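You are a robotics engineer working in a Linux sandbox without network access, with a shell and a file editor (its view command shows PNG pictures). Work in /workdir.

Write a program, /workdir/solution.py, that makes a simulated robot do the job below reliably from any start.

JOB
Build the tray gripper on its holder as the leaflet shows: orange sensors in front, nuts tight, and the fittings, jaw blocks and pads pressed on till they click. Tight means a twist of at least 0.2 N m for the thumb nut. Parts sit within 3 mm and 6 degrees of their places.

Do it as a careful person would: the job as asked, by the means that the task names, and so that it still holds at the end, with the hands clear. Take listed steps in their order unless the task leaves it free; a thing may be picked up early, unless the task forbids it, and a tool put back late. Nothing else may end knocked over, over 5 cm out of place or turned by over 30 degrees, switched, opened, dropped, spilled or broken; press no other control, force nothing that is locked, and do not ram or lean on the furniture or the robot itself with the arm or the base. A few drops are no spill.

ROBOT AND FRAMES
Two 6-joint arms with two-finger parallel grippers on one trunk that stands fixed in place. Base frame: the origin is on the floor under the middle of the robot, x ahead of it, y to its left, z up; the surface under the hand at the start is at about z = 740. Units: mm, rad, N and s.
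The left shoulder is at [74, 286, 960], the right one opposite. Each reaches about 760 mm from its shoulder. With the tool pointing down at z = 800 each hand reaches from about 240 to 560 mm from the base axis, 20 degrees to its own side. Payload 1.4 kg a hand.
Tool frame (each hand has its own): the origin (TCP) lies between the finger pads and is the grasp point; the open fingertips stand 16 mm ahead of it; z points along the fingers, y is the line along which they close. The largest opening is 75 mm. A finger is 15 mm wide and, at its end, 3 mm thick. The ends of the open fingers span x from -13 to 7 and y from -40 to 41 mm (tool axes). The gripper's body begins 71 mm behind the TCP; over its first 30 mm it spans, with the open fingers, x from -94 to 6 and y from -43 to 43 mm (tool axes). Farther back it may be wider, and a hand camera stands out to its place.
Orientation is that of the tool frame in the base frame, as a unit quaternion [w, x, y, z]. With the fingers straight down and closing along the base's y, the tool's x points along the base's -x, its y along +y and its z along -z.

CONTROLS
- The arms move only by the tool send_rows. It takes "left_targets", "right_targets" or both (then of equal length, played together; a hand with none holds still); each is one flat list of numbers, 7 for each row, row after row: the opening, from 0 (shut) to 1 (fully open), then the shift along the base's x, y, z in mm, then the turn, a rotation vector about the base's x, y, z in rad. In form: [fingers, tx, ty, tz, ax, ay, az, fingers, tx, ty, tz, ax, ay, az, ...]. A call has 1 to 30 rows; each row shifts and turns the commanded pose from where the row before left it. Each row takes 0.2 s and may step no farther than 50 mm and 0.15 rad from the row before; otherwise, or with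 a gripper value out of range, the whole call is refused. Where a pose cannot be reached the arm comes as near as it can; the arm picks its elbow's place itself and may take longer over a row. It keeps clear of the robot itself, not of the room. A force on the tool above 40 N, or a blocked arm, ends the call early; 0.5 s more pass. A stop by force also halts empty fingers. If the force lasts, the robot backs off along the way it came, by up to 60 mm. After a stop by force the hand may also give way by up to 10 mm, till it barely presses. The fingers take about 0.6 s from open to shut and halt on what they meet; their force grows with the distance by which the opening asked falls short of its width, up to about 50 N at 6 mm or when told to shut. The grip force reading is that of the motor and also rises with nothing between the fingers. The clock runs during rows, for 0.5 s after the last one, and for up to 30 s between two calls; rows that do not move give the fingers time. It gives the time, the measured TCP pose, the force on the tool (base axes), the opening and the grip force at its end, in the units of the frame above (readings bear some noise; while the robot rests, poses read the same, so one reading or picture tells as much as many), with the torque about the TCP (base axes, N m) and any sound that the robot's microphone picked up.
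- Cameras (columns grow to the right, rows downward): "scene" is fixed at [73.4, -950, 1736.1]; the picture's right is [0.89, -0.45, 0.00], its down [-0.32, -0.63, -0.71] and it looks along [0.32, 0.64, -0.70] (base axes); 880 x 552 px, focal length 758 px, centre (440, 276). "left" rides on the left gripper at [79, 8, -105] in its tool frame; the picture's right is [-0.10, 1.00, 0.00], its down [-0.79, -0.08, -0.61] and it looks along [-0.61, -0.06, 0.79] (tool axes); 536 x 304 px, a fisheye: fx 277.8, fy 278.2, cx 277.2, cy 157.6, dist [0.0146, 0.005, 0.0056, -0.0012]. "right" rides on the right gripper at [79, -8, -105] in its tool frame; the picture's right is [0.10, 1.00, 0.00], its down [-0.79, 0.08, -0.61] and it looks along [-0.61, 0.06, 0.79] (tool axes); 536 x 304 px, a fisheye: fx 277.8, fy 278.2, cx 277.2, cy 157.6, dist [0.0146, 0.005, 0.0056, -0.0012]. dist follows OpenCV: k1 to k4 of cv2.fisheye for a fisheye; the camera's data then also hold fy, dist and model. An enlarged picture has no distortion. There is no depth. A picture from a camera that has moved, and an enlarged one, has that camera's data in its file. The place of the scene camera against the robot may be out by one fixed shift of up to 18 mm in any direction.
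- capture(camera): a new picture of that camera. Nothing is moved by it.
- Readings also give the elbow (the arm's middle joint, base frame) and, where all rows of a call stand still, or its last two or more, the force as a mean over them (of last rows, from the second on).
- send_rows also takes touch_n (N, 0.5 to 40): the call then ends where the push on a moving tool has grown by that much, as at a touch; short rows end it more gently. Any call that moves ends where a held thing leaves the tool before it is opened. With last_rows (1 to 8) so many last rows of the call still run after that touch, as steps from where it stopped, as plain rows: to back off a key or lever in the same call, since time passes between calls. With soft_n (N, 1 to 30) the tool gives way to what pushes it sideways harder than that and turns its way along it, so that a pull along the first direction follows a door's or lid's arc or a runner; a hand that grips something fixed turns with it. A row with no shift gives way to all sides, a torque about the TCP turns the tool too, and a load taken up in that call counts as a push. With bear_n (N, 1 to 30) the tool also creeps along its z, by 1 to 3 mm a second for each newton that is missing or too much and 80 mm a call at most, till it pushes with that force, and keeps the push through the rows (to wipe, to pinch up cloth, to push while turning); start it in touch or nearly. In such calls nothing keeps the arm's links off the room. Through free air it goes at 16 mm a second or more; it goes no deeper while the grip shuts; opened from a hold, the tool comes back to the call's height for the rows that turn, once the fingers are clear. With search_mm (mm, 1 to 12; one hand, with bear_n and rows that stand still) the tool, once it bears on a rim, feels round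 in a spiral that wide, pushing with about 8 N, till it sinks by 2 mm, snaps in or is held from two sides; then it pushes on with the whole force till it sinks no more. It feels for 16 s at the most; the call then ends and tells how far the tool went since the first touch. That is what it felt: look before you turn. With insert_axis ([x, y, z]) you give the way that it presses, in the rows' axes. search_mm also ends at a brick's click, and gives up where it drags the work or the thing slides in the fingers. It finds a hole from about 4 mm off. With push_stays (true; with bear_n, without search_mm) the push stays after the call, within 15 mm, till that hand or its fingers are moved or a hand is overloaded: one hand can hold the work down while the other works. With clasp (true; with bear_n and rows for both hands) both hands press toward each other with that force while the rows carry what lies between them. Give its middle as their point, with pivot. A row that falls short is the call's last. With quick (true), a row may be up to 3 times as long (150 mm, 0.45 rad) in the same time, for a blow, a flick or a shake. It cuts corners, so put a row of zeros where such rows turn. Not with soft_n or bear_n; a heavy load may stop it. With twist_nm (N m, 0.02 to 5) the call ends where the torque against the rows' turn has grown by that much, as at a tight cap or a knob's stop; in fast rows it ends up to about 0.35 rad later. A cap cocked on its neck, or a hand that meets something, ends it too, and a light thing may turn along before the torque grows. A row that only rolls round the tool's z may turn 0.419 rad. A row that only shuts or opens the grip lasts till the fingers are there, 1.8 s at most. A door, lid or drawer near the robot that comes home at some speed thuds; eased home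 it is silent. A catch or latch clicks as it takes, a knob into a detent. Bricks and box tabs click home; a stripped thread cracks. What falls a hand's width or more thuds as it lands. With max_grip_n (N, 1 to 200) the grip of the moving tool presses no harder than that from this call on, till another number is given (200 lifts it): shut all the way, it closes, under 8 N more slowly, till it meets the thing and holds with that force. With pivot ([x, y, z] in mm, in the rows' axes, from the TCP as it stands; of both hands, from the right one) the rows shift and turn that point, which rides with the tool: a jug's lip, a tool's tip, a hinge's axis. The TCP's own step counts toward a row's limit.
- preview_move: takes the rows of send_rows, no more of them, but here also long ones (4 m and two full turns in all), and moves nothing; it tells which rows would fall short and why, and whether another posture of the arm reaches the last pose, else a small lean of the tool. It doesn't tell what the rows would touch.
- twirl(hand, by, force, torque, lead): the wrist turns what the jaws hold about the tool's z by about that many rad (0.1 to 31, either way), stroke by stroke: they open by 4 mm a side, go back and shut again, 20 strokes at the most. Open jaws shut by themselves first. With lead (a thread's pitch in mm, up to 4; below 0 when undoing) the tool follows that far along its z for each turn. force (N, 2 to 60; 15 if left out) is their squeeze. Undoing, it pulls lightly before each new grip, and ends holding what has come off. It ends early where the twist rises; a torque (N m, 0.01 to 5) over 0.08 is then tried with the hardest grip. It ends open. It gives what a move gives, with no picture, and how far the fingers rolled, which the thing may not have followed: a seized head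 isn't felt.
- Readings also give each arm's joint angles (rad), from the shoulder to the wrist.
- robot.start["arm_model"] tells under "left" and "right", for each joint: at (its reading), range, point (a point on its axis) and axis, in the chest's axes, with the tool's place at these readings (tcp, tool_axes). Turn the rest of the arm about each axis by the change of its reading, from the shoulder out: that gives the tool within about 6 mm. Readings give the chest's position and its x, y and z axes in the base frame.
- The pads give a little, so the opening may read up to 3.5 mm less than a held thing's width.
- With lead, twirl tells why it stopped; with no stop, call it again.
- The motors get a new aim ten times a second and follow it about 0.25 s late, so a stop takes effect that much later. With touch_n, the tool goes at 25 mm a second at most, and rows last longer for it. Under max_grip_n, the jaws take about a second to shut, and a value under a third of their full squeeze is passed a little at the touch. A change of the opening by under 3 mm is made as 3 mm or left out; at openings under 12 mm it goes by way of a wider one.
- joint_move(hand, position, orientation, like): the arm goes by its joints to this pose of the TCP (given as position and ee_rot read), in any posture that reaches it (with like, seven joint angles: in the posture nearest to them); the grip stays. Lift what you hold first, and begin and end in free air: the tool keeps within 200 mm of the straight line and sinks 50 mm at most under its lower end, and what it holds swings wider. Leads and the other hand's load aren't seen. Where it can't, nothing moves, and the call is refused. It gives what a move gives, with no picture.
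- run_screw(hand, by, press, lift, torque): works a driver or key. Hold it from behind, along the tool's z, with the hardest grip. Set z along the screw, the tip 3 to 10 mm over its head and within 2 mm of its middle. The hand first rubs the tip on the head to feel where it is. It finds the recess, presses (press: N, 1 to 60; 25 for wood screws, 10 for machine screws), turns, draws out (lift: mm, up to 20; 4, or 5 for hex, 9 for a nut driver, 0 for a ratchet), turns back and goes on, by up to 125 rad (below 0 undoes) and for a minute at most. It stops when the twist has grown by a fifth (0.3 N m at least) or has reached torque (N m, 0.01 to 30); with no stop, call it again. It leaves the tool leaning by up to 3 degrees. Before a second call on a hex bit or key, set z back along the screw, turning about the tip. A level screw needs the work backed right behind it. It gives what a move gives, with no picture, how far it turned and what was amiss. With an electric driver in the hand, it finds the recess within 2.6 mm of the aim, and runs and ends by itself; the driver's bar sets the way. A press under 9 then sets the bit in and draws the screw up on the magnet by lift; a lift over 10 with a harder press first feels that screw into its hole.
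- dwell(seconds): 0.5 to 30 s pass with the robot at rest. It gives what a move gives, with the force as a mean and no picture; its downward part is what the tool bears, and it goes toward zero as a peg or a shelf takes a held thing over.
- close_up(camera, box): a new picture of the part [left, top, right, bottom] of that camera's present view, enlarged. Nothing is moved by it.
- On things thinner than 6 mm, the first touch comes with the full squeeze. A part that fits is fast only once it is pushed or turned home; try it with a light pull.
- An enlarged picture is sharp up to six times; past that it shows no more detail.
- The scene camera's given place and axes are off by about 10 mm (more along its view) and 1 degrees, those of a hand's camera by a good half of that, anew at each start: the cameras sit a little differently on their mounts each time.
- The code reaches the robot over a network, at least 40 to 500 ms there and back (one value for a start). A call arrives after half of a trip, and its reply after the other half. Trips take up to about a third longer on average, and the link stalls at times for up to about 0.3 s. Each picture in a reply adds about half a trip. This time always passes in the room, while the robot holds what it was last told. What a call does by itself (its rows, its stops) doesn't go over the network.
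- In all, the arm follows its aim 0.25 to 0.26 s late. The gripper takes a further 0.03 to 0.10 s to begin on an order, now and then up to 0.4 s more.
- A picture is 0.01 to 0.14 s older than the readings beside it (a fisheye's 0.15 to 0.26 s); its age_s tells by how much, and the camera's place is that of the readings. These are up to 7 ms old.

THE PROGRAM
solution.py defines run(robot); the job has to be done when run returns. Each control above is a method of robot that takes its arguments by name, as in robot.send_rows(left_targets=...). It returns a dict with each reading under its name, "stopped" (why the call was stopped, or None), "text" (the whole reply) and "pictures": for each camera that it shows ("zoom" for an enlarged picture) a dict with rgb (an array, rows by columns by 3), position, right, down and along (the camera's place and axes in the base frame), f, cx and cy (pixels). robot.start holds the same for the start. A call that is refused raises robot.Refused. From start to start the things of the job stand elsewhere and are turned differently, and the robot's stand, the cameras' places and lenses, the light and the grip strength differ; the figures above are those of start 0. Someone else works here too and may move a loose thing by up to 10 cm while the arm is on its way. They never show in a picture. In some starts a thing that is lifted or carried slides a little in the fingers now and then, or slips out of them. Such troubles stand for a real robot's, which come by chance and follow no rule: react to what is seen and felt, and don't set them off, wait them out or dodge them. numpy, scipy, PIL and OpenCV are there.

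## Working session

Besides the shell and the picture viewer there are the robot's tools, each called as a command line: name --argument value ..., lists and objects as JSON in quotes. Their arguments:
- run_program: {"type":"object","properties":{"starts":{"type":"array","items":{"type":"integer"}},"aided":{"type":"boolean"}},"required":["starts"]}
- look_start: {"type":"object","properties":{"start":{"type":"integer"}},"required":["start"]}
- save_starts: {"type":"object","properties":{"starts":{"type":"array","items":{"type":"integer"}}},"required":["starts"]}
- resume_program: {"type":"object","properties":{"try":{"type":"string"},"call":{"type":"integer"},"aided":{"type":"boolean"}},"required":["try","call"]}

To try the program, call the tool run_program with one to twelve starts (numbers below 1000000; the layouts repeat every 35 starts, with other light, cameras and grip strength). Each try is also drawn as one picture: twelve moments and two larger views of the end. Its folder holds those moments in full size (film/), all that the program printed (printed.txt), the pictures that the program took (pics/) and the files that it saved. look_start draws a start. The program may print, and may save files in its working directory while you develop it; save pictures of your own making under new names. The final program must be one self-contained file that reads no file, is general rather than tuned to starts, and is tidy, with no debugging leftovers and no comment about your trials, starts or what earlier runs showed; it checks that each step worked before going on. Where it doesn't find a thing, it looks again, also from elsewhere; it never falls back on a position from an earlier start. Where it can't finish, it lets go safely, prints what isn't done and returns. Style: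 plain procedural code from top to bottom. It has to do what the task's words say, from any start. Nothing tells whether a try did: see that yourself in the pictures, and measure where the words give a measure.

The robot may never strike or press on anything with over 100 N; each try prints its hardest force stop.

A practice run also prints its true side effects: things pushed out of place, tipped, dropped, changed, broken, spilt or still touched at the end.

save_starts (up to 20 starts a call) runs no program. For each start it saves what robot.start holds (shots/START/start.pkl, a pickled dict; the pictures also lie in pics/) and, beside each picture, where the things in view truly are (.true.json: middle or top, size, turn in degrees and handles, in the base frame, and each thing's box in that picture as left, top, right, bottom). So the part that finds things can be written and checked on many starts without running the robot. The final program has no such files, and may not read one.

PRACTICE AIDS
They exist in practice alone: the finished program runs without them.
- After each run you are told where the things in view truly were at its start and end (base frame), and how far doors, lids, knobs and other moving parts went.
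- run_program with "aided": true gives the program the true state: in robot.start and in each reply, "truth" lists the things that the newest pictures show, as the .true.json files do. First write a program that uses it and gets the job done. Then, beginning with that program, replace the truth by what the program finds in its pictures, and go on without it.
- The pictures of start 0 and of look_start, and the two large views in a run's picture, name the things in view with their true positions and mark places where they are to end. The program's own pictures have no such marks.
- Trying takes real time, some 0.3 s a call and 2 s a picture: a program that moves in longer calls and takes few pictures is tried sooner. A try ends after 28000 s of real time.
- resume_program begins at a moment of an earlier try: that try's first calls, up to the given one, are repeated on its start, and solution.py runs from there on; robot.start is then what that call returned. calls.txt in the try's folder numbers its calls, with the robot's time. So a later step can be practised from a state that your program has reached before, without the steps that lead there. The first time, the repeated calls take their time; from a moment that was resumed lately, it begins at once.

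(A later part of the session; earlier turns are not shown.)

```bash
cd /workdir; cat src/30_arm.py src/40_filter.py
```

```text
# ---------------------------------------------------------------------------------- the arms
# Joint values: swing, upper arm from the vertical, elbow bend, wrist pitch, side tilt, roll.

BASE = {"left": np.array([60., 300., 960.]), "right": np.array([60., -300., 960.])}
UPPER_ARM, FOREARM, WRIST_LINK, FOREARM_KINK = 264., 252.3, 74., .2402
WRIST = np.array([-43.7, 0., -166.3])  # in the tool frame
LOWEST = np.array([-1.9, -.9, .2, -1.47, -1.45, -1.99])
HIGHEST = np.array([1.9, 1.9, 2.65, 1.47, 1.45, 1.99])
STIFFNESS = np.array([350, 520, 320, 28, 25, 15]) * 1e3  # N mm per rad

# An idle arm waits here, out of the way, with its camera on the holder.
PARKED = {"left": np.array([.82, -.15, 1.72, 1.28, -.87, 1.2]), "right": np.array([-.82, -.15, 1.72, 1.28, .87, -1.2])}


def mount_of(hand, as_read=False):
    """The frame in which an arm truly stands, or the one that its readings take for granted."""
    return shift(BASE[hand]) if as_read else shift(BASE[hand]) @ twist(world["x"][world[hand]["mount"]])


def joints_for(hand, T, bias=0., as_read=False):
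    """The joint values of tool frames, and how far their readings keep from the limits (below 0: out of reach)."""
    T = inverse(mount_of(hand, as_read)) @ T
    w, z = apply(T, WRIST), T[..., :3, 2]
    swing = np.arctan2(w[..., 1], w[..., 0])
    out = np.stack([np.cos(swing), np.sin(swing), 0 * swing], axis=-1)
    side = np.cross(Z, out)
    lean = (z * side).sum(-1)
    pitch = np.arctan2((z * out).sum(-1), z[..., 2]) % (2 * np.pi)
    r = (w * out).sum(-1) - 20 - WRIST_LINK * np.sin(pitch)
    h = w[..., 2] - WRIST_LINK * np.cos(pitch)
    cosine = (r * r + h * h - UPPER_ARM ** 2 - FOREARM ** 2) / (2 * UPPER_ARM * FOREARM)
    bend = np.arccos(np.clip(cosine, -1, 1))
    upper = np.arctan2(r, h) - np.arctan2(FOREARM * np.sin(bend), UPPER_ARM + FOREARM * np.cos(bend))
    level = side - z * lean[..., None]
    roll = np.arctan2((level * T[..., :3, 0]).sum(-1), (level * T[..., :3, 1]).sum(-1))
    q = np.stack([swing, upper, bend, pitch - upper - bend - FOREARM_KINK, np.arcsin(np.clip(lean, -1, 1)), roll], axis=-1)
    return q, np.minimum(q - bias - LOWEST, HIGHEST - q + bias).min(-1)


def skeleton(hand, q, as_read=False):
    """The tool frames of joint values, with a point on each joint's axis and the axes."""
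    swing, upper, bend, wrist, lean, roll = (q[..., i, None] for i in range(6))
    out = np.cos(swing) * X + np.sin(swing) * Y
    side = np.cross(Z, out)
    link = [np.sin(a) * out + np.cos(a) * Z for a in (upper, upper + bend, upper + bend + FOREARM_KINK + wrist)]
    shoulder, mount = 20 * out, mount_of(hand, as_read)
    elbow = shoulder + UPPER_ARM * link[0]
    cuff = elbow + FOREARM * link[1]
    centre = cuff + WRIST_LINK * link[2]
    z = np.cos(lean) * link[2] + np.sin(lean) * side
    level = np.cos(lean) * side - np.sin(lean) * link[2]
    y = np.cos(roll) * level + np.sin(roll) * np.cross(z, level)
    R = np.stack([np.cross(y, z), y, z], axis=-1)
    points = np.stack([0 * out, shoulder, elbow, cuff, centre, centre], axis=-2)
    axes = np.stack([Z + 0 * out, side, side, side, np.cross(link[2], side), z], axis=-2)
    return mount @ frame(R, centre - R @ WRIST), apply(mount, points), axes @ mount[:3, :3].T


def gravity_torques(T, points, axes, load):
    """The torque of the links' weight and of the load (kg) on each joint, in N m."""
    masses = (((points[1] + points[2]) / 2, 1.4, 2), ((points[2] + points[3]) / 2, 1., 3), (points[3], .45, 4),
              (points[4], .4, 5), (apply(T, (-40, 0, -100)), .9, 6), (T[:3, 3], load, 6))
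    return sum((np.cross(p - points, -Z) * axes).sum(1) * mass * 9.81e-3 * (np.arange(6) < joints) for p, mass, joints in masses)


# ---------------------------------------------------------------------------------- the estimate
# world["x"] and world["P"] are the mean and covariance of all errors. An arm has a small twist
# on its mount and, per joint, an offset, a give under weight, a play by direction and a wobble that changes
# as it moves. A thing (a camera too) has a small twist on its frame, which is given in the frame of what it is on.
# world["unseen"] tells how easily a missing thing could have been overlooked at each point of
# TABLE_GRID, and world["green"] how much more often than not the table's top was seen there.

TABLE_GRID = np.stack(np.meshgrid(np.arange(190, 811, 20.), np.arange(-640, 641, 20.), [TABLE + 9]), axis=-1).reshape(-1, 3)
WOBBLE = np.array([.05, .05, .06, .15, .15, .15]) * DEG
ARM_MEAN = np.ravel([(0, 0, 0, 0, -.7, 0), (0, .55, 0, 0, 0, 0), (0, .03, .02, .5, .55, .22),
                     (-.08, -.025, 0, .01, -.03, -.05), np.zeros(6)]) * DEG
ARM_SIGMA = np.ravel([(3 / DEG, 3 / DEG, 2.5 / DEG, .3, .4, 0), (.5, .4, .5, 2.5, 2, 2), (0, .025, .045, .25, .4, .3),
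                      (.04, .025, .03, .06, .07, .07), WOBBLE / DEG]) * DEG


def new_errors(mean, covariance):
    """Adds entries to the estimate and gives their slice."""
    n = len(world["x"])
    world["x"] = np.r_[world["x"], mean]
    world["P"] = np.pad(world["P"], (0, len(mean)))
    world["P"][n:, n:] = covariance
    return slice(n, len(world["x"]))


def new_arm(hand):
    """An arm's mount and swing make up for what the offsets of its wrist do to the place of a tool that points down."""
    A = np.eye(30)
    A[0, 9], A[1, 10], A[6, 10] = 240, -45, -.28
    at = new_errors(ARM_MEAN, A @ np.diag(ARM_SIGMA ** 2) @ A.T)
    return {"kind": "hand", "name": hand, "mount": slice(at.start, at.start + 6), "at": slice(at.start + 6, at.stop),
            "holds": None, "lag": np.zeros(6), "green": np.array([-.25, -.16, 4.6]), "opening": 1., "parked": False}


def new_thing(kind):
    return {"kind": kind, "at": new_errors(np.zeros(6), np.eye(6)), "on": None, "base": np.eye(4),
            "known": False, "done": False, "last": None, "misses": 0}


def locate_hand(arm, read):
    """The true tool frame for a reading, and how it changes with the estimate."""
    hand, load = arm["name"], KINDS[arm["holds"]["kind"]]["mass"] if arm["holds"] else 0
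    _, points, axes = skeleton(hand, joints_for(hand, read, as_read=True)[0], as_read=True)
    factors = np.array([np.ones(6), gravity_torques(read, points, axes, load), arm["lag"], np.ones(6)])
    errors = (world["x"][arm["at"]].reshape(4, 6) * factors).sum(0)
    T, J, before = mount_of(hand) @ shift(-BASE[hand]), np.zeros((6, len(world["x"]))), []
    for point, axis, error in zip(points, axes, errors):
        R = turn(axis * error)
        before.append((apply(T, point), T[:3, :3] @ axis))
        T = T @ frame(R, point - R @ point)
    points, axes = np.swapaxes(before, 0, 1)
    J[:, arm["mount"]] = adjoint(mount_of(hand))
    J[:, arm["at"]] = np.tile(np.c_[np.cross(points, axes), axes].T, 4) * factors.ravel()
    return T @ read, J


def locate(thing):
    """The frame of an arm's tool or of a thing in the base frame, and how it changes with the estimate."""
    if thing is None:
        return np.eye(4), np.zeros((6, len(world["x"])))
    if thing["kind"] == "hand":
        return locate_hand(thing, thing["read"])
    T, J = locate(thing["on"])
    T = T @ thing["base"] @ twist(world["x"][thing["at"]])
    J[:, thing["at"]] += adjoint(T)
    return T, J


def pose(thing):
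    return locate(thing)[0]


def middle(thing):
    return apply(pose(thing), SHAPES[thing["kind"]]["middle"])


def relation(thing, other):
    """The frame of a thing in that of another, and how it changes (as a twist of the thing)."""
    (T, J), (U, K) = locate(thing), locate(other)
    return inverse(U) @ T, adjoint(inverse(T)) @ (J - K)


def reading_for(arm, T):
    """What the arm reads when its tool truly is at T."""
    read = T
    for _ in range(4):
        read = read @ inverse(locate_hand(arm, read)[0]) @ T
    return read


def put(thing, on, base, covariance):
    """Gives a thing a new place and forgets the old one."""
    at = thing["at"]
    thing.update(on=on, base=base, known=True)
    world["x"][at], world["P"][at], world["P"][:, at] = 0, 0, 0
    world["P"][at, at] = covariance


def attach(thing, on, spin=np.eye(4)):
    """Lets a thing ride on something else, from where it is; spin moves its frame within its own symmetry."""
    base, H = relation(thing, on)
    A = np.eye(len(world["x"]))
    A[thing["at"]] = adjoint(inverse(spin)) @ H
    world["P"] = A @ world["P"] @ A.T
    world["x"][thing["at"]] = 0
    thing.update(on=on, base=base @ spin)


def forget(thing):
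    """Gives up a thing's place. It is most likely to be found near there."""
    thing.update(last=middle(thing), known=False, on=None, misses=0)
    world["unseen"] = np.ones(len(TABLE_GRID))


def loosen(thing, covariance):
    world["P"][thing["at"], thing["at"]] += covariance


def play(thing, along, around, point=None):
    """A covariance for a thing that shifts and turns about its middle, with the axes of the base frame."""
    A = adjoint(frame(pose(thing)[:3, :3].T, SHAPES[thing["kind"]]["middle"] if point is None else point))
    return without_spin(thing["kind"], A @ spread(np.zeros(3), along, around) @ A.T)


def without_spin(kind, covariance):
    keep = np.r_[np.ones(5), 1e-2 if KINDS[kind].get("sides") == ROUND else 1]
    return covariance * np.outer(keep, keep)


def wobble_of(arm):
    return slice(arm["at"].stop - 6, arm["at"].stop)


def shake(arm, amount, extra=0.):
    """After a move of that many rad, part of the wobble is new."""
    at, kept = wobble_of(arm), np.exp(-amount / .6)
    world["x"][at] *= kept
    world["P"][at] *= kept
    world["P"][:, at] *= kept
    world["P"][at, at] += np.diag(WOBBLE ** 2) * (1 - kept ** 2 + extra)


def correct(measure, weight, pull=0.):
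    """Takes in a measurement: measure() gives values h and their change; they cost h.weight.h / 2 - pull.h."""
    x, P = world["x"].copy(), world["P"]
    for _ in range(3):
        h, H = measure()
        gain = P @ H.T @ np.linalg.inv(np.eye(len(h)) + weight @ H @ P @ H.T)
        world["x"] = x + gain @ (pull - weight @ (h - H @ (world["x"] - x)))
    P = P - gain @ weight @ (H @ P)
    world["P"] = (P + P.T) / 2


def correct_relation(thing, other, T, weight, pull=0.):
    """Takes in that a thing is at T in the frame of another, in the directions that have weight."""
    def measure():
        U, H = relation(thing, other)
        return untwist(inverse(T) @ U), H
    correct(measure, weight, pull)


def within_table(points):
    """How far points are inside the table's edges, seen from above."""
    lines = ConvexHull(TABLE_GRID[world["green"] > 0, :2]).equations
    return -(points[..., :2] @ lines[:, :2].T + lines[:, 2]).max(-1)


def other_arm(arm):
    return world[HANDS[arm["name"] == "left"]]


def things(*kinds):
    return [t for t in world["things"] if t["known"] and (not kinds or t["kind"] in kinds)]


def loose_things():
    return [t for t in things() if t["on"] is None and t["kind"] not in FIXTURES]


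def bodies(but=()):
    """The shapes and frames of all that stands about."""
    return [(SHAPES[t["kind"]], pose(t)) for t in things() if not any(t is b for b in but)] + [(SHELF, np.eye(4))]
```

```bash
cd /workdir; sed -n 1,270p src/50_vision.py
```

```text
# ---------------------------------------------------------------------------------- pictures

def project(pic, points):
    """The pixels of points in the camera's frame."""
    xy, z = points[..., :2], points[..., 2:]
    if "dist" not in pic:
        return xy / np.maximum(z, 1) * pic["f"] + pic["centre"]
    r = length(xy)[..., None] + 1e-9
    angle = np.arctan2(r, z)
    return xy / r * angle * np.polyval([*pic["dist"][::-1], 1], angle * angle) * pic["f"] + pic["centre"]


def rays(pic, pixels):
    """The directions, in the camera's frame, in which pixels look."""
    xy = (pixels - pic["centre"]) / pic["f"]
    if "dist" not in pic:
        return unit(np.c_[xy, np.ones(len(xy))])
    r = angle = length(xy) + 1e-9
    for _ in range(4):
        angle = r / np.polyval([*pic["dist"][::-1], 1], angle * angle)
    return np.c_[xy * (np.sin(angle) / r)[:, None], np.cos(angle)]


def lens_of(data):
    lens = {"f": np.array([data["f"], data.get("fy", data["f"])]), "centre": np.array([data["cx"], data["cy"]]) - .5,
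            "size": np.array(data["rgb"].shape[1::-1])}
    return {**lens, "dist": np.array(data["dist"])} if data.get("model") == "fisheye" else lens


def camera_frame(data):
    return square_frame(np.array([data["right"], data["down"], data["along"]]).T, data["position"])


def colour_maps(arm, rgb):
    """Which pixels have which colour, judged against the table's green."""
    logs = np.log(cv2.GaussianBlur(rgb, (0, 0), 1.) + 4)
    a, b, level = logs[..., 0] - logs[..., 1], logs[..., 2] - logs[..., 1], logs.mean(2)
    table = (np.abs(a - arm["green"][0]) < .09) & (np.abs(b - arm["green"][1]) < .09) & (level > 3.4)
    if table.mean() > .08:
        arm["green"] = np.array([np.median(values[table]) for values in (a, b, level)])
    a, b, level = a - arm["green"][0] - .24, b - arm["green"][1] - .14, level - arm["green"][2]
    dull = (np.abs(a) < .3) & (np.abs(b) < .33)
    grey = dull & (a > -.14)
    dark = dull & (level < -.55) & ((a > -.14) | (level < -1.))
    return np.stack([(np.abs(a + .24) < .1) & (np.abs(b + .14) < .14) & ~dark, grey, dark, grey & (level > -.5),
                     (b > .2) & (a < -.1) | (b > .35), (b < -.45) & (a < .45), (b < -.4) & (a > .33),
                     (a > .5) & (b > -.45)], axis=-1).astype(np.float32)


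def edge_maps(smooth):
    """How surely an edge runs through each pixel, for eight directions."""
    gx, gy = (cv2.Sobel(smooth, cv2.CV_32F, *order) / 8 for order in ((1, 0), (0, 1)))
    xx, xy, yy = ((p * q).sum(2) for p, q in ((gx, gx), (gx, gy), (gy, gy)))
    noise = float(np.sqrt(np.median((xx + yy)[::4, ::4])))
    across = [np.sqrt(np.abs(xx * c * c + xy * (2 * c * s) + yy * s * s))
              for k in range(8) for c, s in [(float(np.cos(k * np.pi / 8)), float(np.sin(k * np.pi / 8)))]]
    sure = np.stack([np.maximum(across[k] - 1.5 * across[k - 4] - noise, 0) for k in range(8)], axis=-1)
    return sure / (sure + 2), noise


def coarser(edges, colours):
    """Maps of edges and colours at full size and halved five times."""
    maps = {"edges": [edges], "colours": [colours]}
    for _ in range(5):
        maps["edges"].append(cv2.GaussianBlur(cv2.dilate(maps["edges"][-1], np.ones((3, 3)))[::2, ::2], (3, 3), .7))
        maps["colours"].append(cv2.pyrDown(maps["colours"][-1]))
    return maps


def read_picture(arm, data):
    """Prepares a picture of an arm's camera, and takes over the arm's reading from it."""
    arm["read"] = camera_frame(data) @ inverse(arm["camera"]["base"])
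    rgb = np.asarray(data["rgb"], np.float32)
    smooth = cv2.GaussianBlur(16 * np.sqrt(rgb + 4), (0, 0), .8)
    edges, noise = edge_maps(smooth)
    return {**lens_of(data), **coarser(edges, colour_maps(arm, rgb)), "arm": arm, "smooth": smooth, "noise": noise,
            "hand": hand_shape(arm["gap"]), "other hand": hand_shape(other_arm(arm)["gap"])}


def inside(pic, pixels, border=3):
    return ((pixels > border) & (pixels < pic["size"] - 1 - border)).all(-1)


def look_up(maps, level, pixels, channels):
    values = maps[level]
    column, row = (np.clip(pixels[..., i] / 2 ** level + .5, 0, values.shape[1 - i] - 1).astype(int) for i in (0, 1))
    return values[row, column, channels]


def unblocked(eye, points, blockers, shrink=.3):
    """What share of the way from the eye to each point is free."""
    share = np.ones(len(points))
    for body, T in blockers:
        start, way = apply(inverse(T), eye), (points - eye) @ T[:3, :3]
        t = np.clip(way @ (body["middle"] - start) / (way * way).sum(1), 0, share)
        near = np.flatnonzero(length(start + t[:, None] * way - body["middle"]) < body["radius"] - shrink)
        for planes in body["planes"] if len(near) else ():
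            rate = way[near] @ planes[:, :3].T + 1e-9
            t = -(planes[:, :3] @ start + planes[:, 3] + shrink) / rate
            enter, leave = np.where(rate < 0, t, 0).max(1).clip(0), np.where(rate > 0, t, 1).min(1)
            share[near] = np.minimum(share[near], np.where(enter < leave, enter, 1))
    return share


def hidden(eye, points, blockers, shrink=.3):
    """Which points cannot be seen from the eye."""
    return unblocked(eye, points, blockers, shrink) < 1


def outline(body, eye):
    """The edge points of a shape that face the eye, with their directions."""
    edges = body["edges"]
    sight = unit(eye - edges[:, :3])
    rows = [edges[np.maximum((sight * edges[:, 6:9]).sum(1), (sight * edges[:, 9:]).sum(1)) > .04, :6]]
    for foot, top, radius in ((r[:3], r[3:6], r[6]) for r in body["rods"]):
        axis, count = unit(top - foot), int(np.clip(length(top - foot) / 1.5, 3, 14))
        away = eye - foot - axis * ((eye - foot) @ axis)
        cosine = radius / length(away)
        for side in (-1, 1) if length(away) > .2 * length(eye - foot) and cosine < 1 else ():
            out = cosine * unit(away) + side * np.sqrt(1 - cosine ** 2) * np.cross(axis, unit(away))
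            points = foot + radius * out + np.outer((np.arange(count) + .5) / count, top - foot)
            rows.append(np.c_[points, np.tile(axis, (count, 1))])
    rows = np.vstack(rows)
    return rows[:, :3], rows[:, 3:]


def coloured(body, up):
    """The patches of a shape that have a known colour when that direction is up."""
    patches = body["patches"].copy()
    patches[(patches[:, 6] == METAL) & (patches[:, 3:6] @ up > .78), 6] = GREY
    return patches[patches[:, 6] < METAL]


def hands_in(pic):
    return [(pic["hand"], pose(pic["arm"])), (pic["other hand"], pose(other_arm(pic["arm"])))]


def in_view(pic, body, C, blockers):
    """The edge points (with directions) and the patches of a shape, at C from the camera, that the picture shows."""
    camera = pose(pic["arm"]["camera"])
    T, eye = camera @ C, inverse(C)[:3, 3]
    points, directions = outline(body, eye)
    patches = coloured(body, T[2, :3])
    patches = patches[(unit(eye - patches[:, :3]) * patches[:, 3:6]).sum(1) > .2]
    every = np.vstack([points, patches[:, :3]])
    seen = inside(pic, project(pic, apply(C, every))) & (apply(C, every)[:, 2] > 10)
    seen[seen] = ~hidden(camera[:3, 3], apply(T, every[seen]), blockers + [(body, T)])
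    if body is not pic["hand"]:
        seen[seen] = ~hidden(camera[:3, 3], apply(T, every[seen]), hands_in(pic), -.7)
    return points[seen[:len(points)]], directions[seen[:len(points)]], patches[seen[len(points):]]


def image_edges(pic, C, points, directions):
    """The pixels of edge points, their normals, and how the pixels move with a twist of the thing."""
    pixels = project(pic, apply(C, points))
    slopes = np.stack([project(pic, apply(C, points + .01 * e)) - pixels for e in (X, Y, Z)], axis=-1) / .01
    along = unit((slopes @ directions[:, :, None])[..., 0])
    moves = np.concatenate([slopes, np.cross(points[:, None], slopes)], axis=-1)
    return pixels, along[:, ::-1] * [-1, 1], moves


def turns_of(normals):
    """Which of the eight edge maps goes with each normal."""
    return np.round(np.arctan2(normals[:, 1], normals[:, 0]) * 8 / np.pi).astype(int) % 8


def search(pic, C, covariance, points, directions, patches):
    """The twist at which edges and colours agree best, found by a swarm that narrows step by step,
    and over how many pixels it was sought."""
    random = world["random"]
    keep = random.permutation(len(points))[:110]
    points, directions, patches = points[keep], directions[keep], patches[random.permutation(len(patches))[:50]]
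    _, normals, moves = image_edges(pic, C, points, directions)
    stiffness, prior = np.einsum("nij,nik->jk", moves, moves) / len(points), np.linalg.inv(covariance)
    scale = reach = np.sqrt(np.trace(stiffness @ covariance))
    every, turns, colours = np.vstack([points, patches[:, :3]]), turns_of(normals), patches[:, 6].astype(int)
    swarm = 1.4 * random.standard_normal((900, 6)) @ np.linalg.cholesky(covariance).T
    swarm[:300] *= random.random((300, 1))
    while True:
        scale *= .55
        level = int(np.clip(np.log2(scale / 1.3), 0, 5))
        pixels = project(pic, apply(C @ twist(swarm), every))
        score = look_up(pic["edges"], level, pixels[:, :len(points)], turns).mean(1) - .002 * (swarm @ prior * swarm).sum(1)
        if len(patches):
            score += .6 * look_up(pic["colours"], max(level - 1, 0), pixels[:, len(points):], colours).sum(1) / (len(patches) + 2)
        best = swarm[np.argsort(-score)[:25]]
        if scale < 1.2:
            return best[0], reach
        jitter = np.linalg.cholesky(np.linalg.inv(2 * prior + stiffness / (.4 * scale) ** 2))
        swarm = np.vstack([best, best[(25 * random.random(275) ** 2).astype(int)] + random.standard_normal((275, 6)) @ jitter.T])


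def edge_peaks(pic, pixels, normals, reach):
    """Where, along each normal, the picture has edges, and how strong they are."""
    steps = np.arange(-reach - 1, reach + 1.01, .5)
    profile = 0
    for aside in (-1.5, 0, 1.5):
        at = (pixels[:, None] + steps[:, None] * normals[:, None] + aside * normals[:, None, ::-1] * [1, -1]).astype(np.float32)
        profile = profile + cv2.remap(pic["smooth"], at[..., 0], at[..., 1], cv2.INTER_CUBIC, borderMode=cv2.BORDER_REPLICATE) / 3
    slope = length(profile[:, 2:] - profile[:, :-2])
    before, here, after = slope[:, :-2], slope[:, 1:-1], slope[:, 2:]
    peak = (here >= before) & (here > after) & (here > .8 + 1.5 * pic["noise"])
    return steps[2:-2] + .25 * (before - after) / np.minimum(before - 2 * here + after, -1e-6), np.where(peak, np.minimum(here, 20), 0)


def match(pic, body, start, covariance, blockers):
    """Fits a shape to a picture, from the frame start in the camera's. None if too little of it is in view."""
    view = in_view(pic, body, start, blockers)
    if len(view[0]) < 12:
        return None
    covariance = covariance + spread(body["middle"], .1, .1)
    change, reach = search(pic, start, covariance, *view)
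    C = start @ twist(change)
    points, directions, patches = in_view(pic, body, C, blockers)
    if len(points) < 12:
        return None
    distance = length(apply(C, points.mean(0)))
    blur = max(.55, .12 * pic["f"][0] / distance)
    prior, rows = np.linalg.inv(4 * covariance), np.arange(len(points))
    for width in (3 * blur, 2 * blur, 1.3 * blur, blur):
        pixels, normals, moves = image_edges(pic, C, points, directions)
        offsets, strengths = edge_peaks(pic, pixels, normals, np.ceil(2.5 * width))
        J, step, so_far = np.einsum("ni,nij->nj", normals, moves), np.zeros(6), untwist(inverse(start) @ C)
        for _ in range(3):
            chosen = (strengths / (1 + ((offsets - (J @ step)[:, None]) / width) ** 2)).argmax(1)
            found, offset = strengths[rows, chosen] > 0, offsets[rows, chosen]
            weights = found / (1 + ((offset - J @ step) / width) ** 2) ** 2 / (2 * blur) ** 2
            weight = J.T @ (J * weights[:, None])
            step = np.linalg.solve(weight + prior, J.T @ (weights * offset) - prior @ so_far)
        C = C @ twist(step)
    hits = found & (np.abs(offset - J @ step) < 1.5 * blur)
    agree = look_up(pic["colours"], 0, project(pic, apply(C, patches[:, :3])), patches[:, 6].astype(int))

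    # The flanks of a lying dowel mirror the table. A grey stripe of its size is as good as its outline.
    beside = pixels + normals * np.sign(((pixels - pixels.mean(0)) * normals).sum(1))[:, None] * 2 * pic["f"][0] / distance
    stripe = (body is SHAPES["dowel"] and len(agree) > 14 and agree.mean() > .9
              and look_up(pic["colours"], 0, beside, GREY).mean() < .25)

    # The shape itself is not exact, which limits what one picture can tell.
    size, slack = np.sqrt(points.var(0).sum()), .06 + .25 * distance / pic["f"][0]
    sight = unit(inverse(C)[:3, 3] - points.mean(0))
    floor = spread(points.mean(0), slack, 1.5 * slack / size / DEG)
    floor[:3, :3] += np.outer(sight, sight) * (distance * slack / size) ** 2
    damping = np.linalg.inv(np.eye(6) + weight @ floor)
    weight, pull = damping @ weight, damping @ (J.T @ (weights * (offset - J @ step)))
    off = pull + weight @ untwist(inverse(start) @ C)
    surprise = off @ np.linalg.pinv(weight + weight @ covariance @ weight, 1e-9, True) @ off
    return {"C": C, "weight": (weight + weight.T) / 2, "pull": pull, "surprise": surprise, "count": len(points),
            "edges": max(hits.mean(), .88 * stripe), "colours": (agree.sum() + 1) / (len(agree) + 1), "reach": reach,
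            "scale": distance / pic["f"][0]}


def convincing(fit, edges=.5):
    """Whether a fit finds well over that share of its edges: the more so, the wider it was sought.
    Where very many edges are there, glare or shade may hide the colours."""
    if fit is None or fit["count"] * (fit["edges"] - .3) < 5:
        return False
    luck, sure = 2 * np.log2(max(fit["reach"] / 2, 1)), fit["count"] * (fit["edges"] - .75)
    return (fit["count"] * (fit["edges"] - edges) > luck
            and (fit["count"] * (fit["edges"] - .55) > luck + 16 or fit["colours"] > (.35 if sure > 4 else .6)))


def merit(fit, T=np.eye(4)):
    """How well a fit of a thing at T explains the picture; upright is the more likely."""
    return fit["count"] * (fit["edges"] - .5) + 15 * fit["colours"] + 3 * T[2, 2] if fit else -np.inf


def try_fit(pic, thing, at=slice(0), doubt=np.zeros((0, 0))):
    """Fits a thing where it is thought to be; doubt is a further covariance of the errors at."""
    C, H = relation(thing, pic["arm"]["camera"])
```

```bash
cd /workdir; sed -n 271,520p src/50_vision.py; cat src/55_fallen.py
```

```text
    return match(pic, SHAPES[thing["kind"]], C, H @ world["P"] @ H.T + H[:, at] @ doubt @ H[:, at].T, bodies(but=[thing]))


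def accept(pic, thing, fit):
    correct_relation(thing, pic["arm"]["camera"], fit["C"], fit["weight"], fit["pull"])
    thing["seen"] = world["pictures"]


def observe(pic, thing, doubts=(), at=None, edges=.5):
    """Takes in what a picture shows of a thing, even if its place (or the errors at) changed by one of these covariances."""
    fit, at, change = try_fit(pic, thing), at or thing["at"], 0.
    for doubt in doubts:
        plausible = convincing(fit, edges) and fit["surprise"] < 14
        if plausible and fit["edges"] > .85:
            break
        other = try_fit(pic, thing, at, doubt)
        if convincing(other, edges) and (merit(other) - merit(fit)) / (2 + .04 * other["count"]) > (1 if plausible else -1):
            fit, change = other, doubt
    if not convincing(fit, edges) or fit["surprise"] > 30:
        return False
    world["P"][at, at] += change
    accept(pic, thing, fit)
    return True


def observe_fingers(pic):
    """The fingers in the picture tell how the camera sits on the hand."""
    arm = pic["arm"]
    C, H = relation(arm, arm["camera"])
    load = [(SHAPES[arm["holds"]["kind"]], pose(arm["holds"]))] if arm["holds"] else []
    fit = match(pic, pic["hand"], C, H @ world["P"] @ H.T, load)
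    if not convincing(fit, .6):
        return False
    accept(pic, arm, fit)
    return True


def take_bearings(pic, but=()):
    """Takes in the things that stand firm in a picture, the largest first."""
    view, count = inverse(pose(pic["arm"]["camera"])), 0
    for thing in sorted(things(), key=lambda t: (t["kind"] not in FIXTURES, -SHAPES[t["kind"]]["radius"])):
        body = SHAPES[thing["kind"]]
        if thing["kind"] == "leaflet" or any(thing is b for b in but) or thing["on"] and thing["on"]["kind"] == "hand":
            continue
        corners = apply(view @ pose(thing), body["edges"][::4, :3])
        large = body["radius"] * pic["f"][0] / length(corners.mean(0)) > 30
        if count < 5 and large and (inside(pic, project(pic, corners)) & (corners[:, 2] > 10)).mean() > .25:
            count += observe(pic, thing, [] if count else [np.diag(16 * WOBBLE ** 2)], wobble_of(pic["arm"]), .63)
    return count


# ---------------------------------------------------------------------------------- finding things

def forget_the_gone(pic):
    """Gives up the places of loose parts where the picture shows the bare table instead."""
    for thing in loose_things():
        C = relation(thing, pic["arm"]["camera"])[0]
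        patches = in_view(pic, SHAPES[thing["kind"]], C, bodies(but=[thing]))[2]
        green = look_up(pic["colours"], 0, project(pic, apply(C, patches[:, :3])), GREEN)
        if thing.get("seen") != world["pictures"] and length(C[:3, 3]) < 400 and green.sum() > 2 + .45 * len(green):
            forget(thing)


def table_points(pic, pixels, height=0.):
    """Where the rays of pixels meet a level at that height over the table."""
    camera = pose(pic["arm"]["camera"])
    way = rays(pic, pixels) @ camera[:3, :3].T
    return camera[:3, 3] + way * ((TABLE + height - camera[2, 3]) / np.minimum(way[:, 2], -.05))[:, None]


def note_table(pic):
    """Takes in where a whole view shows the table's top."""
    camera, points = pose(pic["arm"]["camera"]), TABLE_GRID * [1, 1, 0] + TABLE * Z
    pixels = project(pic, apply(inverse(camera), points))
    shown = inside(pic, pixels) & (length(points - camera[:3, 3]) < 650) & ~hidden(camera[:3, 3], points, bodies() + hands_in(pic))
    world["green"] += shown * (2 * look_up(pic["colours"], 0, pixels, GREEN) - 1)


def pixel_grid(pic):
    """Every fourth pixel of every fourth row."""
    return np.stack(np.meshgrid(*(np.arange(1.5, size, 4.) for size in pic["size"])), axis=-1).reshape(-1, 2)


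def full_size(pic, values):
    """A map of all pixels from the values at pixel_grid."""
    values = values.reshape(-1, len(np.arange(1.5, pic["size"][0], 4.))).astype(np.float32)
    return cv2.resize(values, tuple(map(int, pic["size"])), interpolation=cv2.INTER_NEAREST)


def open_pixels(pic):
    """A mask of the pixels in which no known thing shows (1), and which also lie on the table nearby (2)."""
    points, eye = table_points(pic, pixel_grid(pic)), pose(pic["arm"]["camera"])[:3, 3]
    free = ~(hidden(eye, points, bodies(), -3.) | hidden(eye, points, hands_in(pic), -2.))
    free = cv2.erode(full_size(pic, free * (1 + (length(points - eye) < 600))), np.ones((3, 3))).astype(np.uint8)
    green, top = cv2.erode((pic["colours"][0][..., GREEN] > 0).astype(np.uint8), np.ones((5, 5))), np.ones_like(free)
    if green.any():
        cv2.fillConvexPoly(top, cv2.convexHull(cv2.findNonZero(green)), 2)
    return np.minimum(free, top)


def blobs(pic, mask):
    """The connected spots of a mask, largest first: their pixels and their area on the table."""
    count, labels, stats, centres = cv2.connectedComponentsWithStats(mask.astype(np.uint8))
    scales = length(table_points(pic, centres, 15) - pose(pic["arm"]["camera"])[:3, 3]) / pic["f"][0]
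    areas = stats[:, 4] * scales ** 2
    return [(np.argwhere(labels == i)[:, ::-1].astype(float), areas[i])
            for i in np.argsort(-areas) if i and stats[i, 4] >= 6 and areas[i] > 8]


def guess(pic, kind, rest, pixels, area, free):
    """Lays a thing on a spot in many ways, and gives the frame whose colours agree best, with their share."""
    body, random = FILLED.get(kind, SHAPES[kind]), world["random"]
    base = resting(kind, rest)
    patches = coloured(body, base[2, :3])
    points, normals, colours = apply(base, patches[:, :3]), patches[:, 3:6] @ base[:3, :3].T, patches[:, 6].astype(int)
    colours[(colours == GREY) & (kind != "holder")] = KINDS[kind]["colour"] if kind in ("head", "plate") else GREY
    seeds = points[(colours == KINDS[kind]["colour"]) & (normals[:, 2] > -.1)]
    count = int(np.clip(2 * area, 600, 2500))
    seeds = seeds[random.integers(len(seeds), size=count)]
    yaws = about(Z, random.uniform(-1, 1, count) * (.3 if kind == "leaflet" else np.pi))
    targets = table_points(pic, pixels[random.integers(len(pixels), size=count)], seeds[:, 2] - TABLE)
    places = shift(targets) @ yaws @ shift(-seeds)
    keep = random.permutation(np.flatnonzero(normals[:, 2] > -.1))[:70]
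    view = inverse(pose(pic["arm"]["camera"])) @ places
    spots = apply(view, points[keep])
    facing = (unit(spots) * (normals[keep] @ np.swapaxes(view[:, :3, :3], 1, 2))).sum(-1) < -.2
    at = project(pic, spots)
    known = (look_up([free[..., None]], 0, at, 0) > 0) & inside(pic, at)
    agree = np.where(known, look_up(pic["colours"], 0, at, colours[keep]), .5)
    share = (agree * facing).sum(1) / (facing.sum(1) + .2)
    return places[share.argmax()] @ base, share.max()


def stands_alone(pic, body, T, free):
    """The share of green round a thing's outline, as far as nothing known is there."""
    corners = project(pic, apply(inverse(pose(pic["arm"]["camera"])) @ T, body["corners"]))
    mask = np.zeros_like(free)
    cv2.fillConvexPoly(mask, cv2.convexHull(corners.round().astype(np.int32)), 1)
    around = (cv2.dilate(mask, np.ones((13, 13))) - cv2.dilate(mask, np.ones((5, 5)))) * (free > 0)
    return (pic["colours"][0][..., GREEN] * around).sum() / (around.sum() + 1e-9)


def has_room(pic, kind, T):
    """Whether a part at T is mostly within the picture and runs through nothing else."""
    points = apply(inverse(pose(pic["arm"]["camera"])) @ T, SHAPES[kind]["edges"][:, :3])
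    return inside(pic, project(pic, points)).mean() > .55 and room_for(kind, T, bodies()) > -4


def try_place(pic, thing, T, reach):
    """Fits a thing that may rest on the table within reach of T."""
    body = FILLED.get(thing["kind"], SHAPES[thing["kind"]])
    put(thing, None, T, np.eye(6))
    put(thing, None, T, play(thing, (60, 60, .3), (.3, .3, 12)))
    C, H = relation(thing, pic["arm"]["camera"])
    sight = unit(inverse(C)[:3, 3] - body["middle"])
    across = np.c_[np.eye(3) - np.outer(sight, sight), np.zeros((3, 3))] @ adjoint(shift(-body["middle"])) / reach
    covariance = np.linalg.inv(np.linalg.inv(H @ world["P"] @ H.T + 1e-9 * np.eye(6)) + across.T @ across)
    fit = match(pic, body, C, covariance, bodies(but=[thing]))
    thing["known"] = False
    if fit:
        level = np.c_[T[:2, :3], np.zeros((2, 3))]
        fit["pinned"] = np.linalg.eigvalsh(level @ fit["weight"] @ level.T)[0] > .1
        fit["T"] = T
    return fit


def settle(pic, thing, fit):
    """Makes a fit from try_place the thing's place."""
    put(thing, None, fit["T"], np.eye(6))
    loose = thing["kind"] not in FIXTURES
    put(thing, None, fit["T"], play(thing, (60, 60, .3 if loose else .1), (.3, .3, 30) if loose else (.05, .05, 30)))
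    accept(pic, thing, fit)
    attach(thing, None)
    for kind, T in KIT.get(thing["kind"], ()):
        part = next(t for t in world["things"] if t["kind"] == kind and not t["known"])
        sigma = {"plate": ((.4, .4, .1), (1.5, .3, .3)), "pin": ((.3, .3, .5), (1.2, .7, 0))}.get(kind, ((.25, .25, .1), (.7, .7, 0)))
        put(part, thing, T, spread(KINDS[kind]["travel"] / 2 * Z, *sigma))


def edges_found(pic, body, C, blockers):
    """Which of a shape's edge points in view have an edge of the picture close by."""
    pixels, normals, _ = image_edges(pic, C, *in_view(pic, body, C, blockers)[:2])
    return look_up(pic["edges"], 1, pixels, turns_of(normals)) > .25


def turn_over(pic, thing):
    """Changes a part's frame by a half turn if the picture is the better explained by that. Tells whether it did."""
    body, blockers = SHAPES[thing["kind"]], bodies(but=[thing])
    flips = [half_turn(thing["kind"], axis) for axis in FLIPS.get(thing["kind"], ())]
    fit = flips and match(pic, body, relation(thing, pic["arm"]["camera"])[0], spread(body["middle"], .4, .3), blockers)
    if not fit:
        return False
    merits = [(edges_found(pic, body, fit["C"] @ F, blockers) - .5).sum() + 3 * (pose(thing) @ F)[2, 2] for F in [np.eye(4)] + flips]
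    if max(merits) > merits[0] + 4:
        attach(thing, thing["on"], flips[np.argmax(merits[1:])])
    return max(merits) > merits[0] + 4


def identify(pic, thing, pixels, area, free):
    """The best way in which a spot can be that thing, or None."""
    kind, fits = thing["kind"], []
    body = FILLED.get(kind, SHAPES[kind])
    for rest in KINDS[kind]["rests"]:
        T, share = guess(pic, kind, rest, pixels, area, free)
        centre = apply(T, body["middle"] * (kind not in FIXTURES))
        for yaw in {"stand": (0, 90), "holder": (0, 180), "rack": (0, 180)}.get(kind, (0,)) if share > .65 else ():
            fits.append(try_place(pic, thing, shift(centre) @ about(Z, yaw * DEG) @ shift(-centre) @ T, 2 + .06 * body["radius"]))
    camera = pose(pic["arm"]["camera"])
    fits = [fit for fit in fits if convincing(fit) and fit["colours"] > .7 and fit["pinned"]
            and fit["edges"] > {"leaflet": .85, "stand": .52 + 18 / fit["count"]}.get(kind, .72 - world["lenience"] / 2)
            and (kind in FIXTURES or has_room(pic, kind, camera @ fit["C"]) and stands_alone(pic, body, camera @ fit["C"], free) > .6)]
    return max(fits, key=lambda fit: merit(fit, fit["T"]), default=None)


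SPOT_AREAS = {"holder": (200, 3e3), "rack": (20, 2e3), "block": (30, 600), "leaflet": (4e3, 1e6), "stand": (3e3, 4e4),
              "head": (1200, 3e4), "adapter": (2500, 3e4), "jaw": (700, 2e4), "nut": (200, 3e3), "pad": (400, 1.5e4),
              "buffer": (100, 1e3), "sensor": (60, 800), "fitting": (25, 400), "pin": (70, 600), "plate": (1500, 2e4),
              "dowel": (8, 400)}


def recognise(pic, kinds):
    """Looks in a picture for the things of these kinds whose place is not known. Gives the open pixels that are left."""
    free = open_pixels(pic)
    for kind in kinds:
        colour = pic["colours"][0][..., KINDS[kind]["colour"]] > 0
        tried = np.zeros(free.shape, bool)
        while thing := next((t for t in world["things"] if t["kind"] == kind and not t["known"]), None):
            low, high = SPOT_AREAS[kind]
            spot = next(((p, a) for p, a in blobs(pic, colour & ~tried & (free > 1)) if low < a < high), None)
            if spot is None:
                break
            fit = identify(pic, thing, *spot, free)
            if fit:
                settle(pic, thing, fit)
                turn_over(pic, thing)
                free = open_pixels(pic)
            else:
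                tried[tuple(spot[0].astype(int).T[::-1])] = True
    return free


# ---------------------------------------------------------------------------------- finding parts that fell

def what_is_new(pic):
    """The picture without the edges of all that is known, and with the distance of the known scene in each pixel."""
    camera, (width, height) = pose(pic["arm"]["camera"]), pic["size"]
    eye, points = camera[:3, 3], table_points(pic, pixel_grid(pic))
    busy = hands_in(pic) + [(SHAPES["leaflet"], pose(t)) for t in things("leaflet")] + [(SHELF, np.eye(4))]
    share = unblocked(eye, points, bodies() + hands_in(pic))
    known = unblocked(eye, points, busy, -2.5) < np.minimum(share + 1e-3, 1)
    depth = share * length(points - eye)
    known |= (depth > 550) | (within_table(eye + share[:, None] * (points - eye)) < -10)
    edges = pic["edges"][0] * (1 - cv2.dilate(full_size(pic, known), np.ones((5, 5))))[..., None]
    for thing in things():
        C = inverse(camera) @ pose(thing)
        points, directions, _ = in_view(pic, SHAPES[thing["kind"]], C, bodies(but=[thing]))
        if len(points):
            strokes = project(pic, apply(C, np.stack([points - 3.5 * directions, points + 3.5 * directions], axis=1)))
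            turns, kept = turns_of(image_edges(pic, C, points, directions)[1]), np.ones((8, height, width), np.uint8)
            thickness = int(3 + 2.5 * pic["f"][0] / length(apply(C, points.mean(0))))
            for k in range(8):
                cv2.polylines(kept[k], strokes[(turns - k + 1) % 8 < 3].round().astype(np.int32), False, 0, thickness)
            edges *= kept.transpose(1, 2, 0)
    return {**pic, **coarser(edges, pic["colours"][0]), "depth": [full_size(pic, depth)[..., None]]}


def attitudes(kind):
    """Many turns in which a part may lie after a fall, most of them near a way in which it can rest."""
    random, rests = world["random"], np.array(KINDS[kind]["rests"])
    count = 500 if KINDS[kind]["sides"] > 2 else 1500
    tilts = frame(turn(random.normal(size=(count, 3)) * random.choice([.05, .2, .5, 1.5], (count, 1))))
    return about(Z, random.uniform(0, 2 * np.pi, count)) @ tilts @ rests[random.integers(len(rests), size=count)]


def lay_on_edges(new, kind, attitude, ways, floors, turns):
    """Lays a part, turned like that, so that its outline runs through an edge pixel, for each of these pixels (its ray,
    the point of the known scene behind it and its edge's turn). Gives the best score, with its frame."""
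    body, random, camera = SHAPES[kind], world["random"], pose(new["arm"]["camera"])
    eye, T = camera[:3, 3], resting(kind, attitude, *floors[:, :2].mean(0))
    points, directions = outline(body, apply(inverse(T), eye))
    keep, patches = random.permutation(len(points))[:60], coloured(body, T[2, :3])
    patches = random.permutation(patches[(unit(apply(inverse(T), eye) - patches[:, :3]) * patches[:, 3:6]).sum(1) > .2])[:25]
    wanted = turns_of(image_edges(new, inverse(camera) @ T, points[keep], directions[keep])[1])
    every = apply(T, np.vstack([points[keep], patches[:, :3]]))
    chosen = every[((wanted == turns[:, None]) + random.random((len(turns), len(keep)))).argmax(1)]
    heights = chosen[:, 2] + (floors[:, 2] - TABLE) * (random.random(len(turns)) < .7)
    moves = eye + ways * ((heights - eye[2]) / np.minimum(ways[:, 2], -.05))[:, None] - chosen
    seen = apply(inverse(camera), every + moves[:, None])
    pixels, n = project(new, seen), len(keep)
    shown = inside(new, pixels) & (length(seen) < look_up(new["depth"], 0, pixels, 0) + 3)
    level = int(np.clip(np.log2(.08 * body["radius"] * new["f"][0] / length(seen[:, 0]).mean()), 0, 4))
    edges = np.where(shown[:, :n], look_up(new["edges"], level, pixels[:, :n], wanted), .15)
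    colours = np.where(shown[:, n:], look_up(new["colours"], max(level - 1, 0), pixels[:, n:], patches[:, 6].astype(int)), .4)
    scores = edges.mean(1) + .4 * (colours.sum(1) + 1) / (len(patches) + 2)
    return scores.max(), shift(moves[scores.argmax()]) @ T


def cast_about(new, kind):
    """Different frames at which a part would explain the new edges of a picture."""
    body, random, camera = SHAPES[kind], world["random"], pose(new["arm"]["camera"])
    strength, tinged = new["edges"][0].max(2), cv2.dilate(new["colours"][0][..., KINDS[kind]["colour"]], np.ones((7, 7)))
    odds = (strength ** 2 * (strength > .15) * (1 + 8 * tinged)).ravel().astype(float) + 1e-12
    rows, columns = np.unravel_index(random.choice(len(odds), 4000, p=odds / odds.sum()), strength.shape)
    ways = rays(new, np.c_[columns, rows]) @ camera[:3, :3].T
    floors, turns = camera[:3, 3] + ways * new["depth"][0][rows, columns], new["edges"][0][rows, columns].argmax(1)
    guesses, found = [], []
    for attitude in attitudes(kind):
        near = random.choice(np.argsort(length(floors - random.choice(floors)))[:random.integers(200, 4000)], 200)
        guesses.append(lay_on_edges(new, kind, attitude, ways[near], floors[near], turns[near]))
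    for _, T in sorted(guesses, key=lambda guess: -guess[0]):
        if len(found) < 24 and all(length(apply(T - U, body["middle"])) > .3 * body["radius"] or T[:3, 2] @ U[:3, 2] < .96 for U in found):
            found.append(T)
    return found


def room_for(kind, T, obstacles):
    """How far a part at the frames T keeps from the table and the obstacles."""
    return clearance(apply(T, np.vstack([SHAPES[kind]["edges"][:, :3], SHAPES[kind]["patches"][:, :3]])), 0., obstacles, 20)


def holes_for(kind):
    """Where a part may stick after a fall: in a fixture, or in the seat that is being worked on. Gives things and frames."""
    holes = [(fixture, pose(fixture) @ T) for fixture in things(*KIT) for part, T in KIT[fixture["kind"]] if part == kind]
    return holes + [(s["on"], pose(s["on"]) @ s["seat"]) for s in world["steps"] if s["kind"] == kind and "seat" in s and not s["part"]]


def support(kind, fit, sight):
    """Adds to a fit the frame near it, along the line of sight, at which the part touches something or sticks
    in a hole, and how far off that is."""
    for holder, home in holes_for(kind):
        tip = inverse(home) @ fit["T"]
        if -3 < tip[2, 3] < KINDS[kind]["travel"] - 1.5 and length(tip[:2, 3]) < (12 if kind == "plate" else 5) and tip[2, 2] > .9:
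            return fit.update(on=holder, off=0.)
    slides = np.arange(-12., 12.5)
    frames = shift(np.outer(slides, sight)) @ fit["T"]
    firm, every = (room_for(kind, frames, obstacles) for obstacles in (bodies(but=loose_things()), bodies()))
    off = np.abs(slides) + 3 * (np.maximum(-firm - .5, 0) + np.maximum(every - .5, 0))
    fit.update(on=None, off=off.min(), T=frames[off.argmin()])


def fallen_fits(pic, kind, starts):
    """Fits of a part that may lie anyhow in a picture, at these frames or at others, the best first."""
    body, new, camera = SHAPES[kind], what_is_new(pic), pose(pic["arm"]["camera"])
    homes = [T @ shift(share * KINDS[kind]["travel"] * Z) for _, T in holes_for(kind) for share in (0, .6)]
    fits = []
    for T in starts + homes + cast_about(new, kind):
        fit = match(new, body, inverse(camera) @ T, spread(body["middle"], .15 * body["radius"], 10), bodies())
        if fit and fit["edges"] > .4 and (fit := match(new, body, fit["C"], spread(body["middle"], .04 * body["radius"], 3), bodies())):
            found = edges_found(new, body, fit["C"], bodies())
            fit.update(T=camera @ fit["C"], new=found.sum() / (len(found) + 1))
            support(kind, fit, unit(apply(fit["T"], body["middle"]) - camera[:3, 3]))
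            fits.append(fit)
    fits = [f for f in fits if f["count"] > 20 and min(f["edges"], f["colours"] + .2, f["new"] + .1) > .6 and f["off"] < 25]
    return sorted(fits, key=lambda fit: .3 * fit["off"] / fit["scale"] - merit(fit) - 20 * fit["new"])


def find_fallen(pic, thing, starts):
    """Looks in a close-up for a part that may lie anyhow, and takes in its place. Tells whether it is there."""
    kind = thing["kind"]
    for fit in fallen_fits(pic, kind, starts):
        edges, new = fit["edges"] + world["lenience"], fit["new"] + world["lenience"]
        if (min(edges, new) > .72 and fit["count"] * (edges - .62) > 8 and fit["off"] < 8 + 6 * fit["scale"]
                and (fit["colours"] > .7 or fit["count"] * (edges - .75) > 14)):
            put(thing, None, fit["T"], np.eye(6))
            put(thing, None, fit["T"], play(thing, (10, 10, 3 if fit["on"] else 1), 12))
            accept(pic, thing, fit)
            attach(thing, fit["on"])
            turn_over(pic, thing)
            for other in loose_things():
                if other is not thing and room_for(kind, pose(thing), [(SHAPES[other["kind"]], pose(other))]) < -5:
                    forget(other)
            return True
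    return False
```

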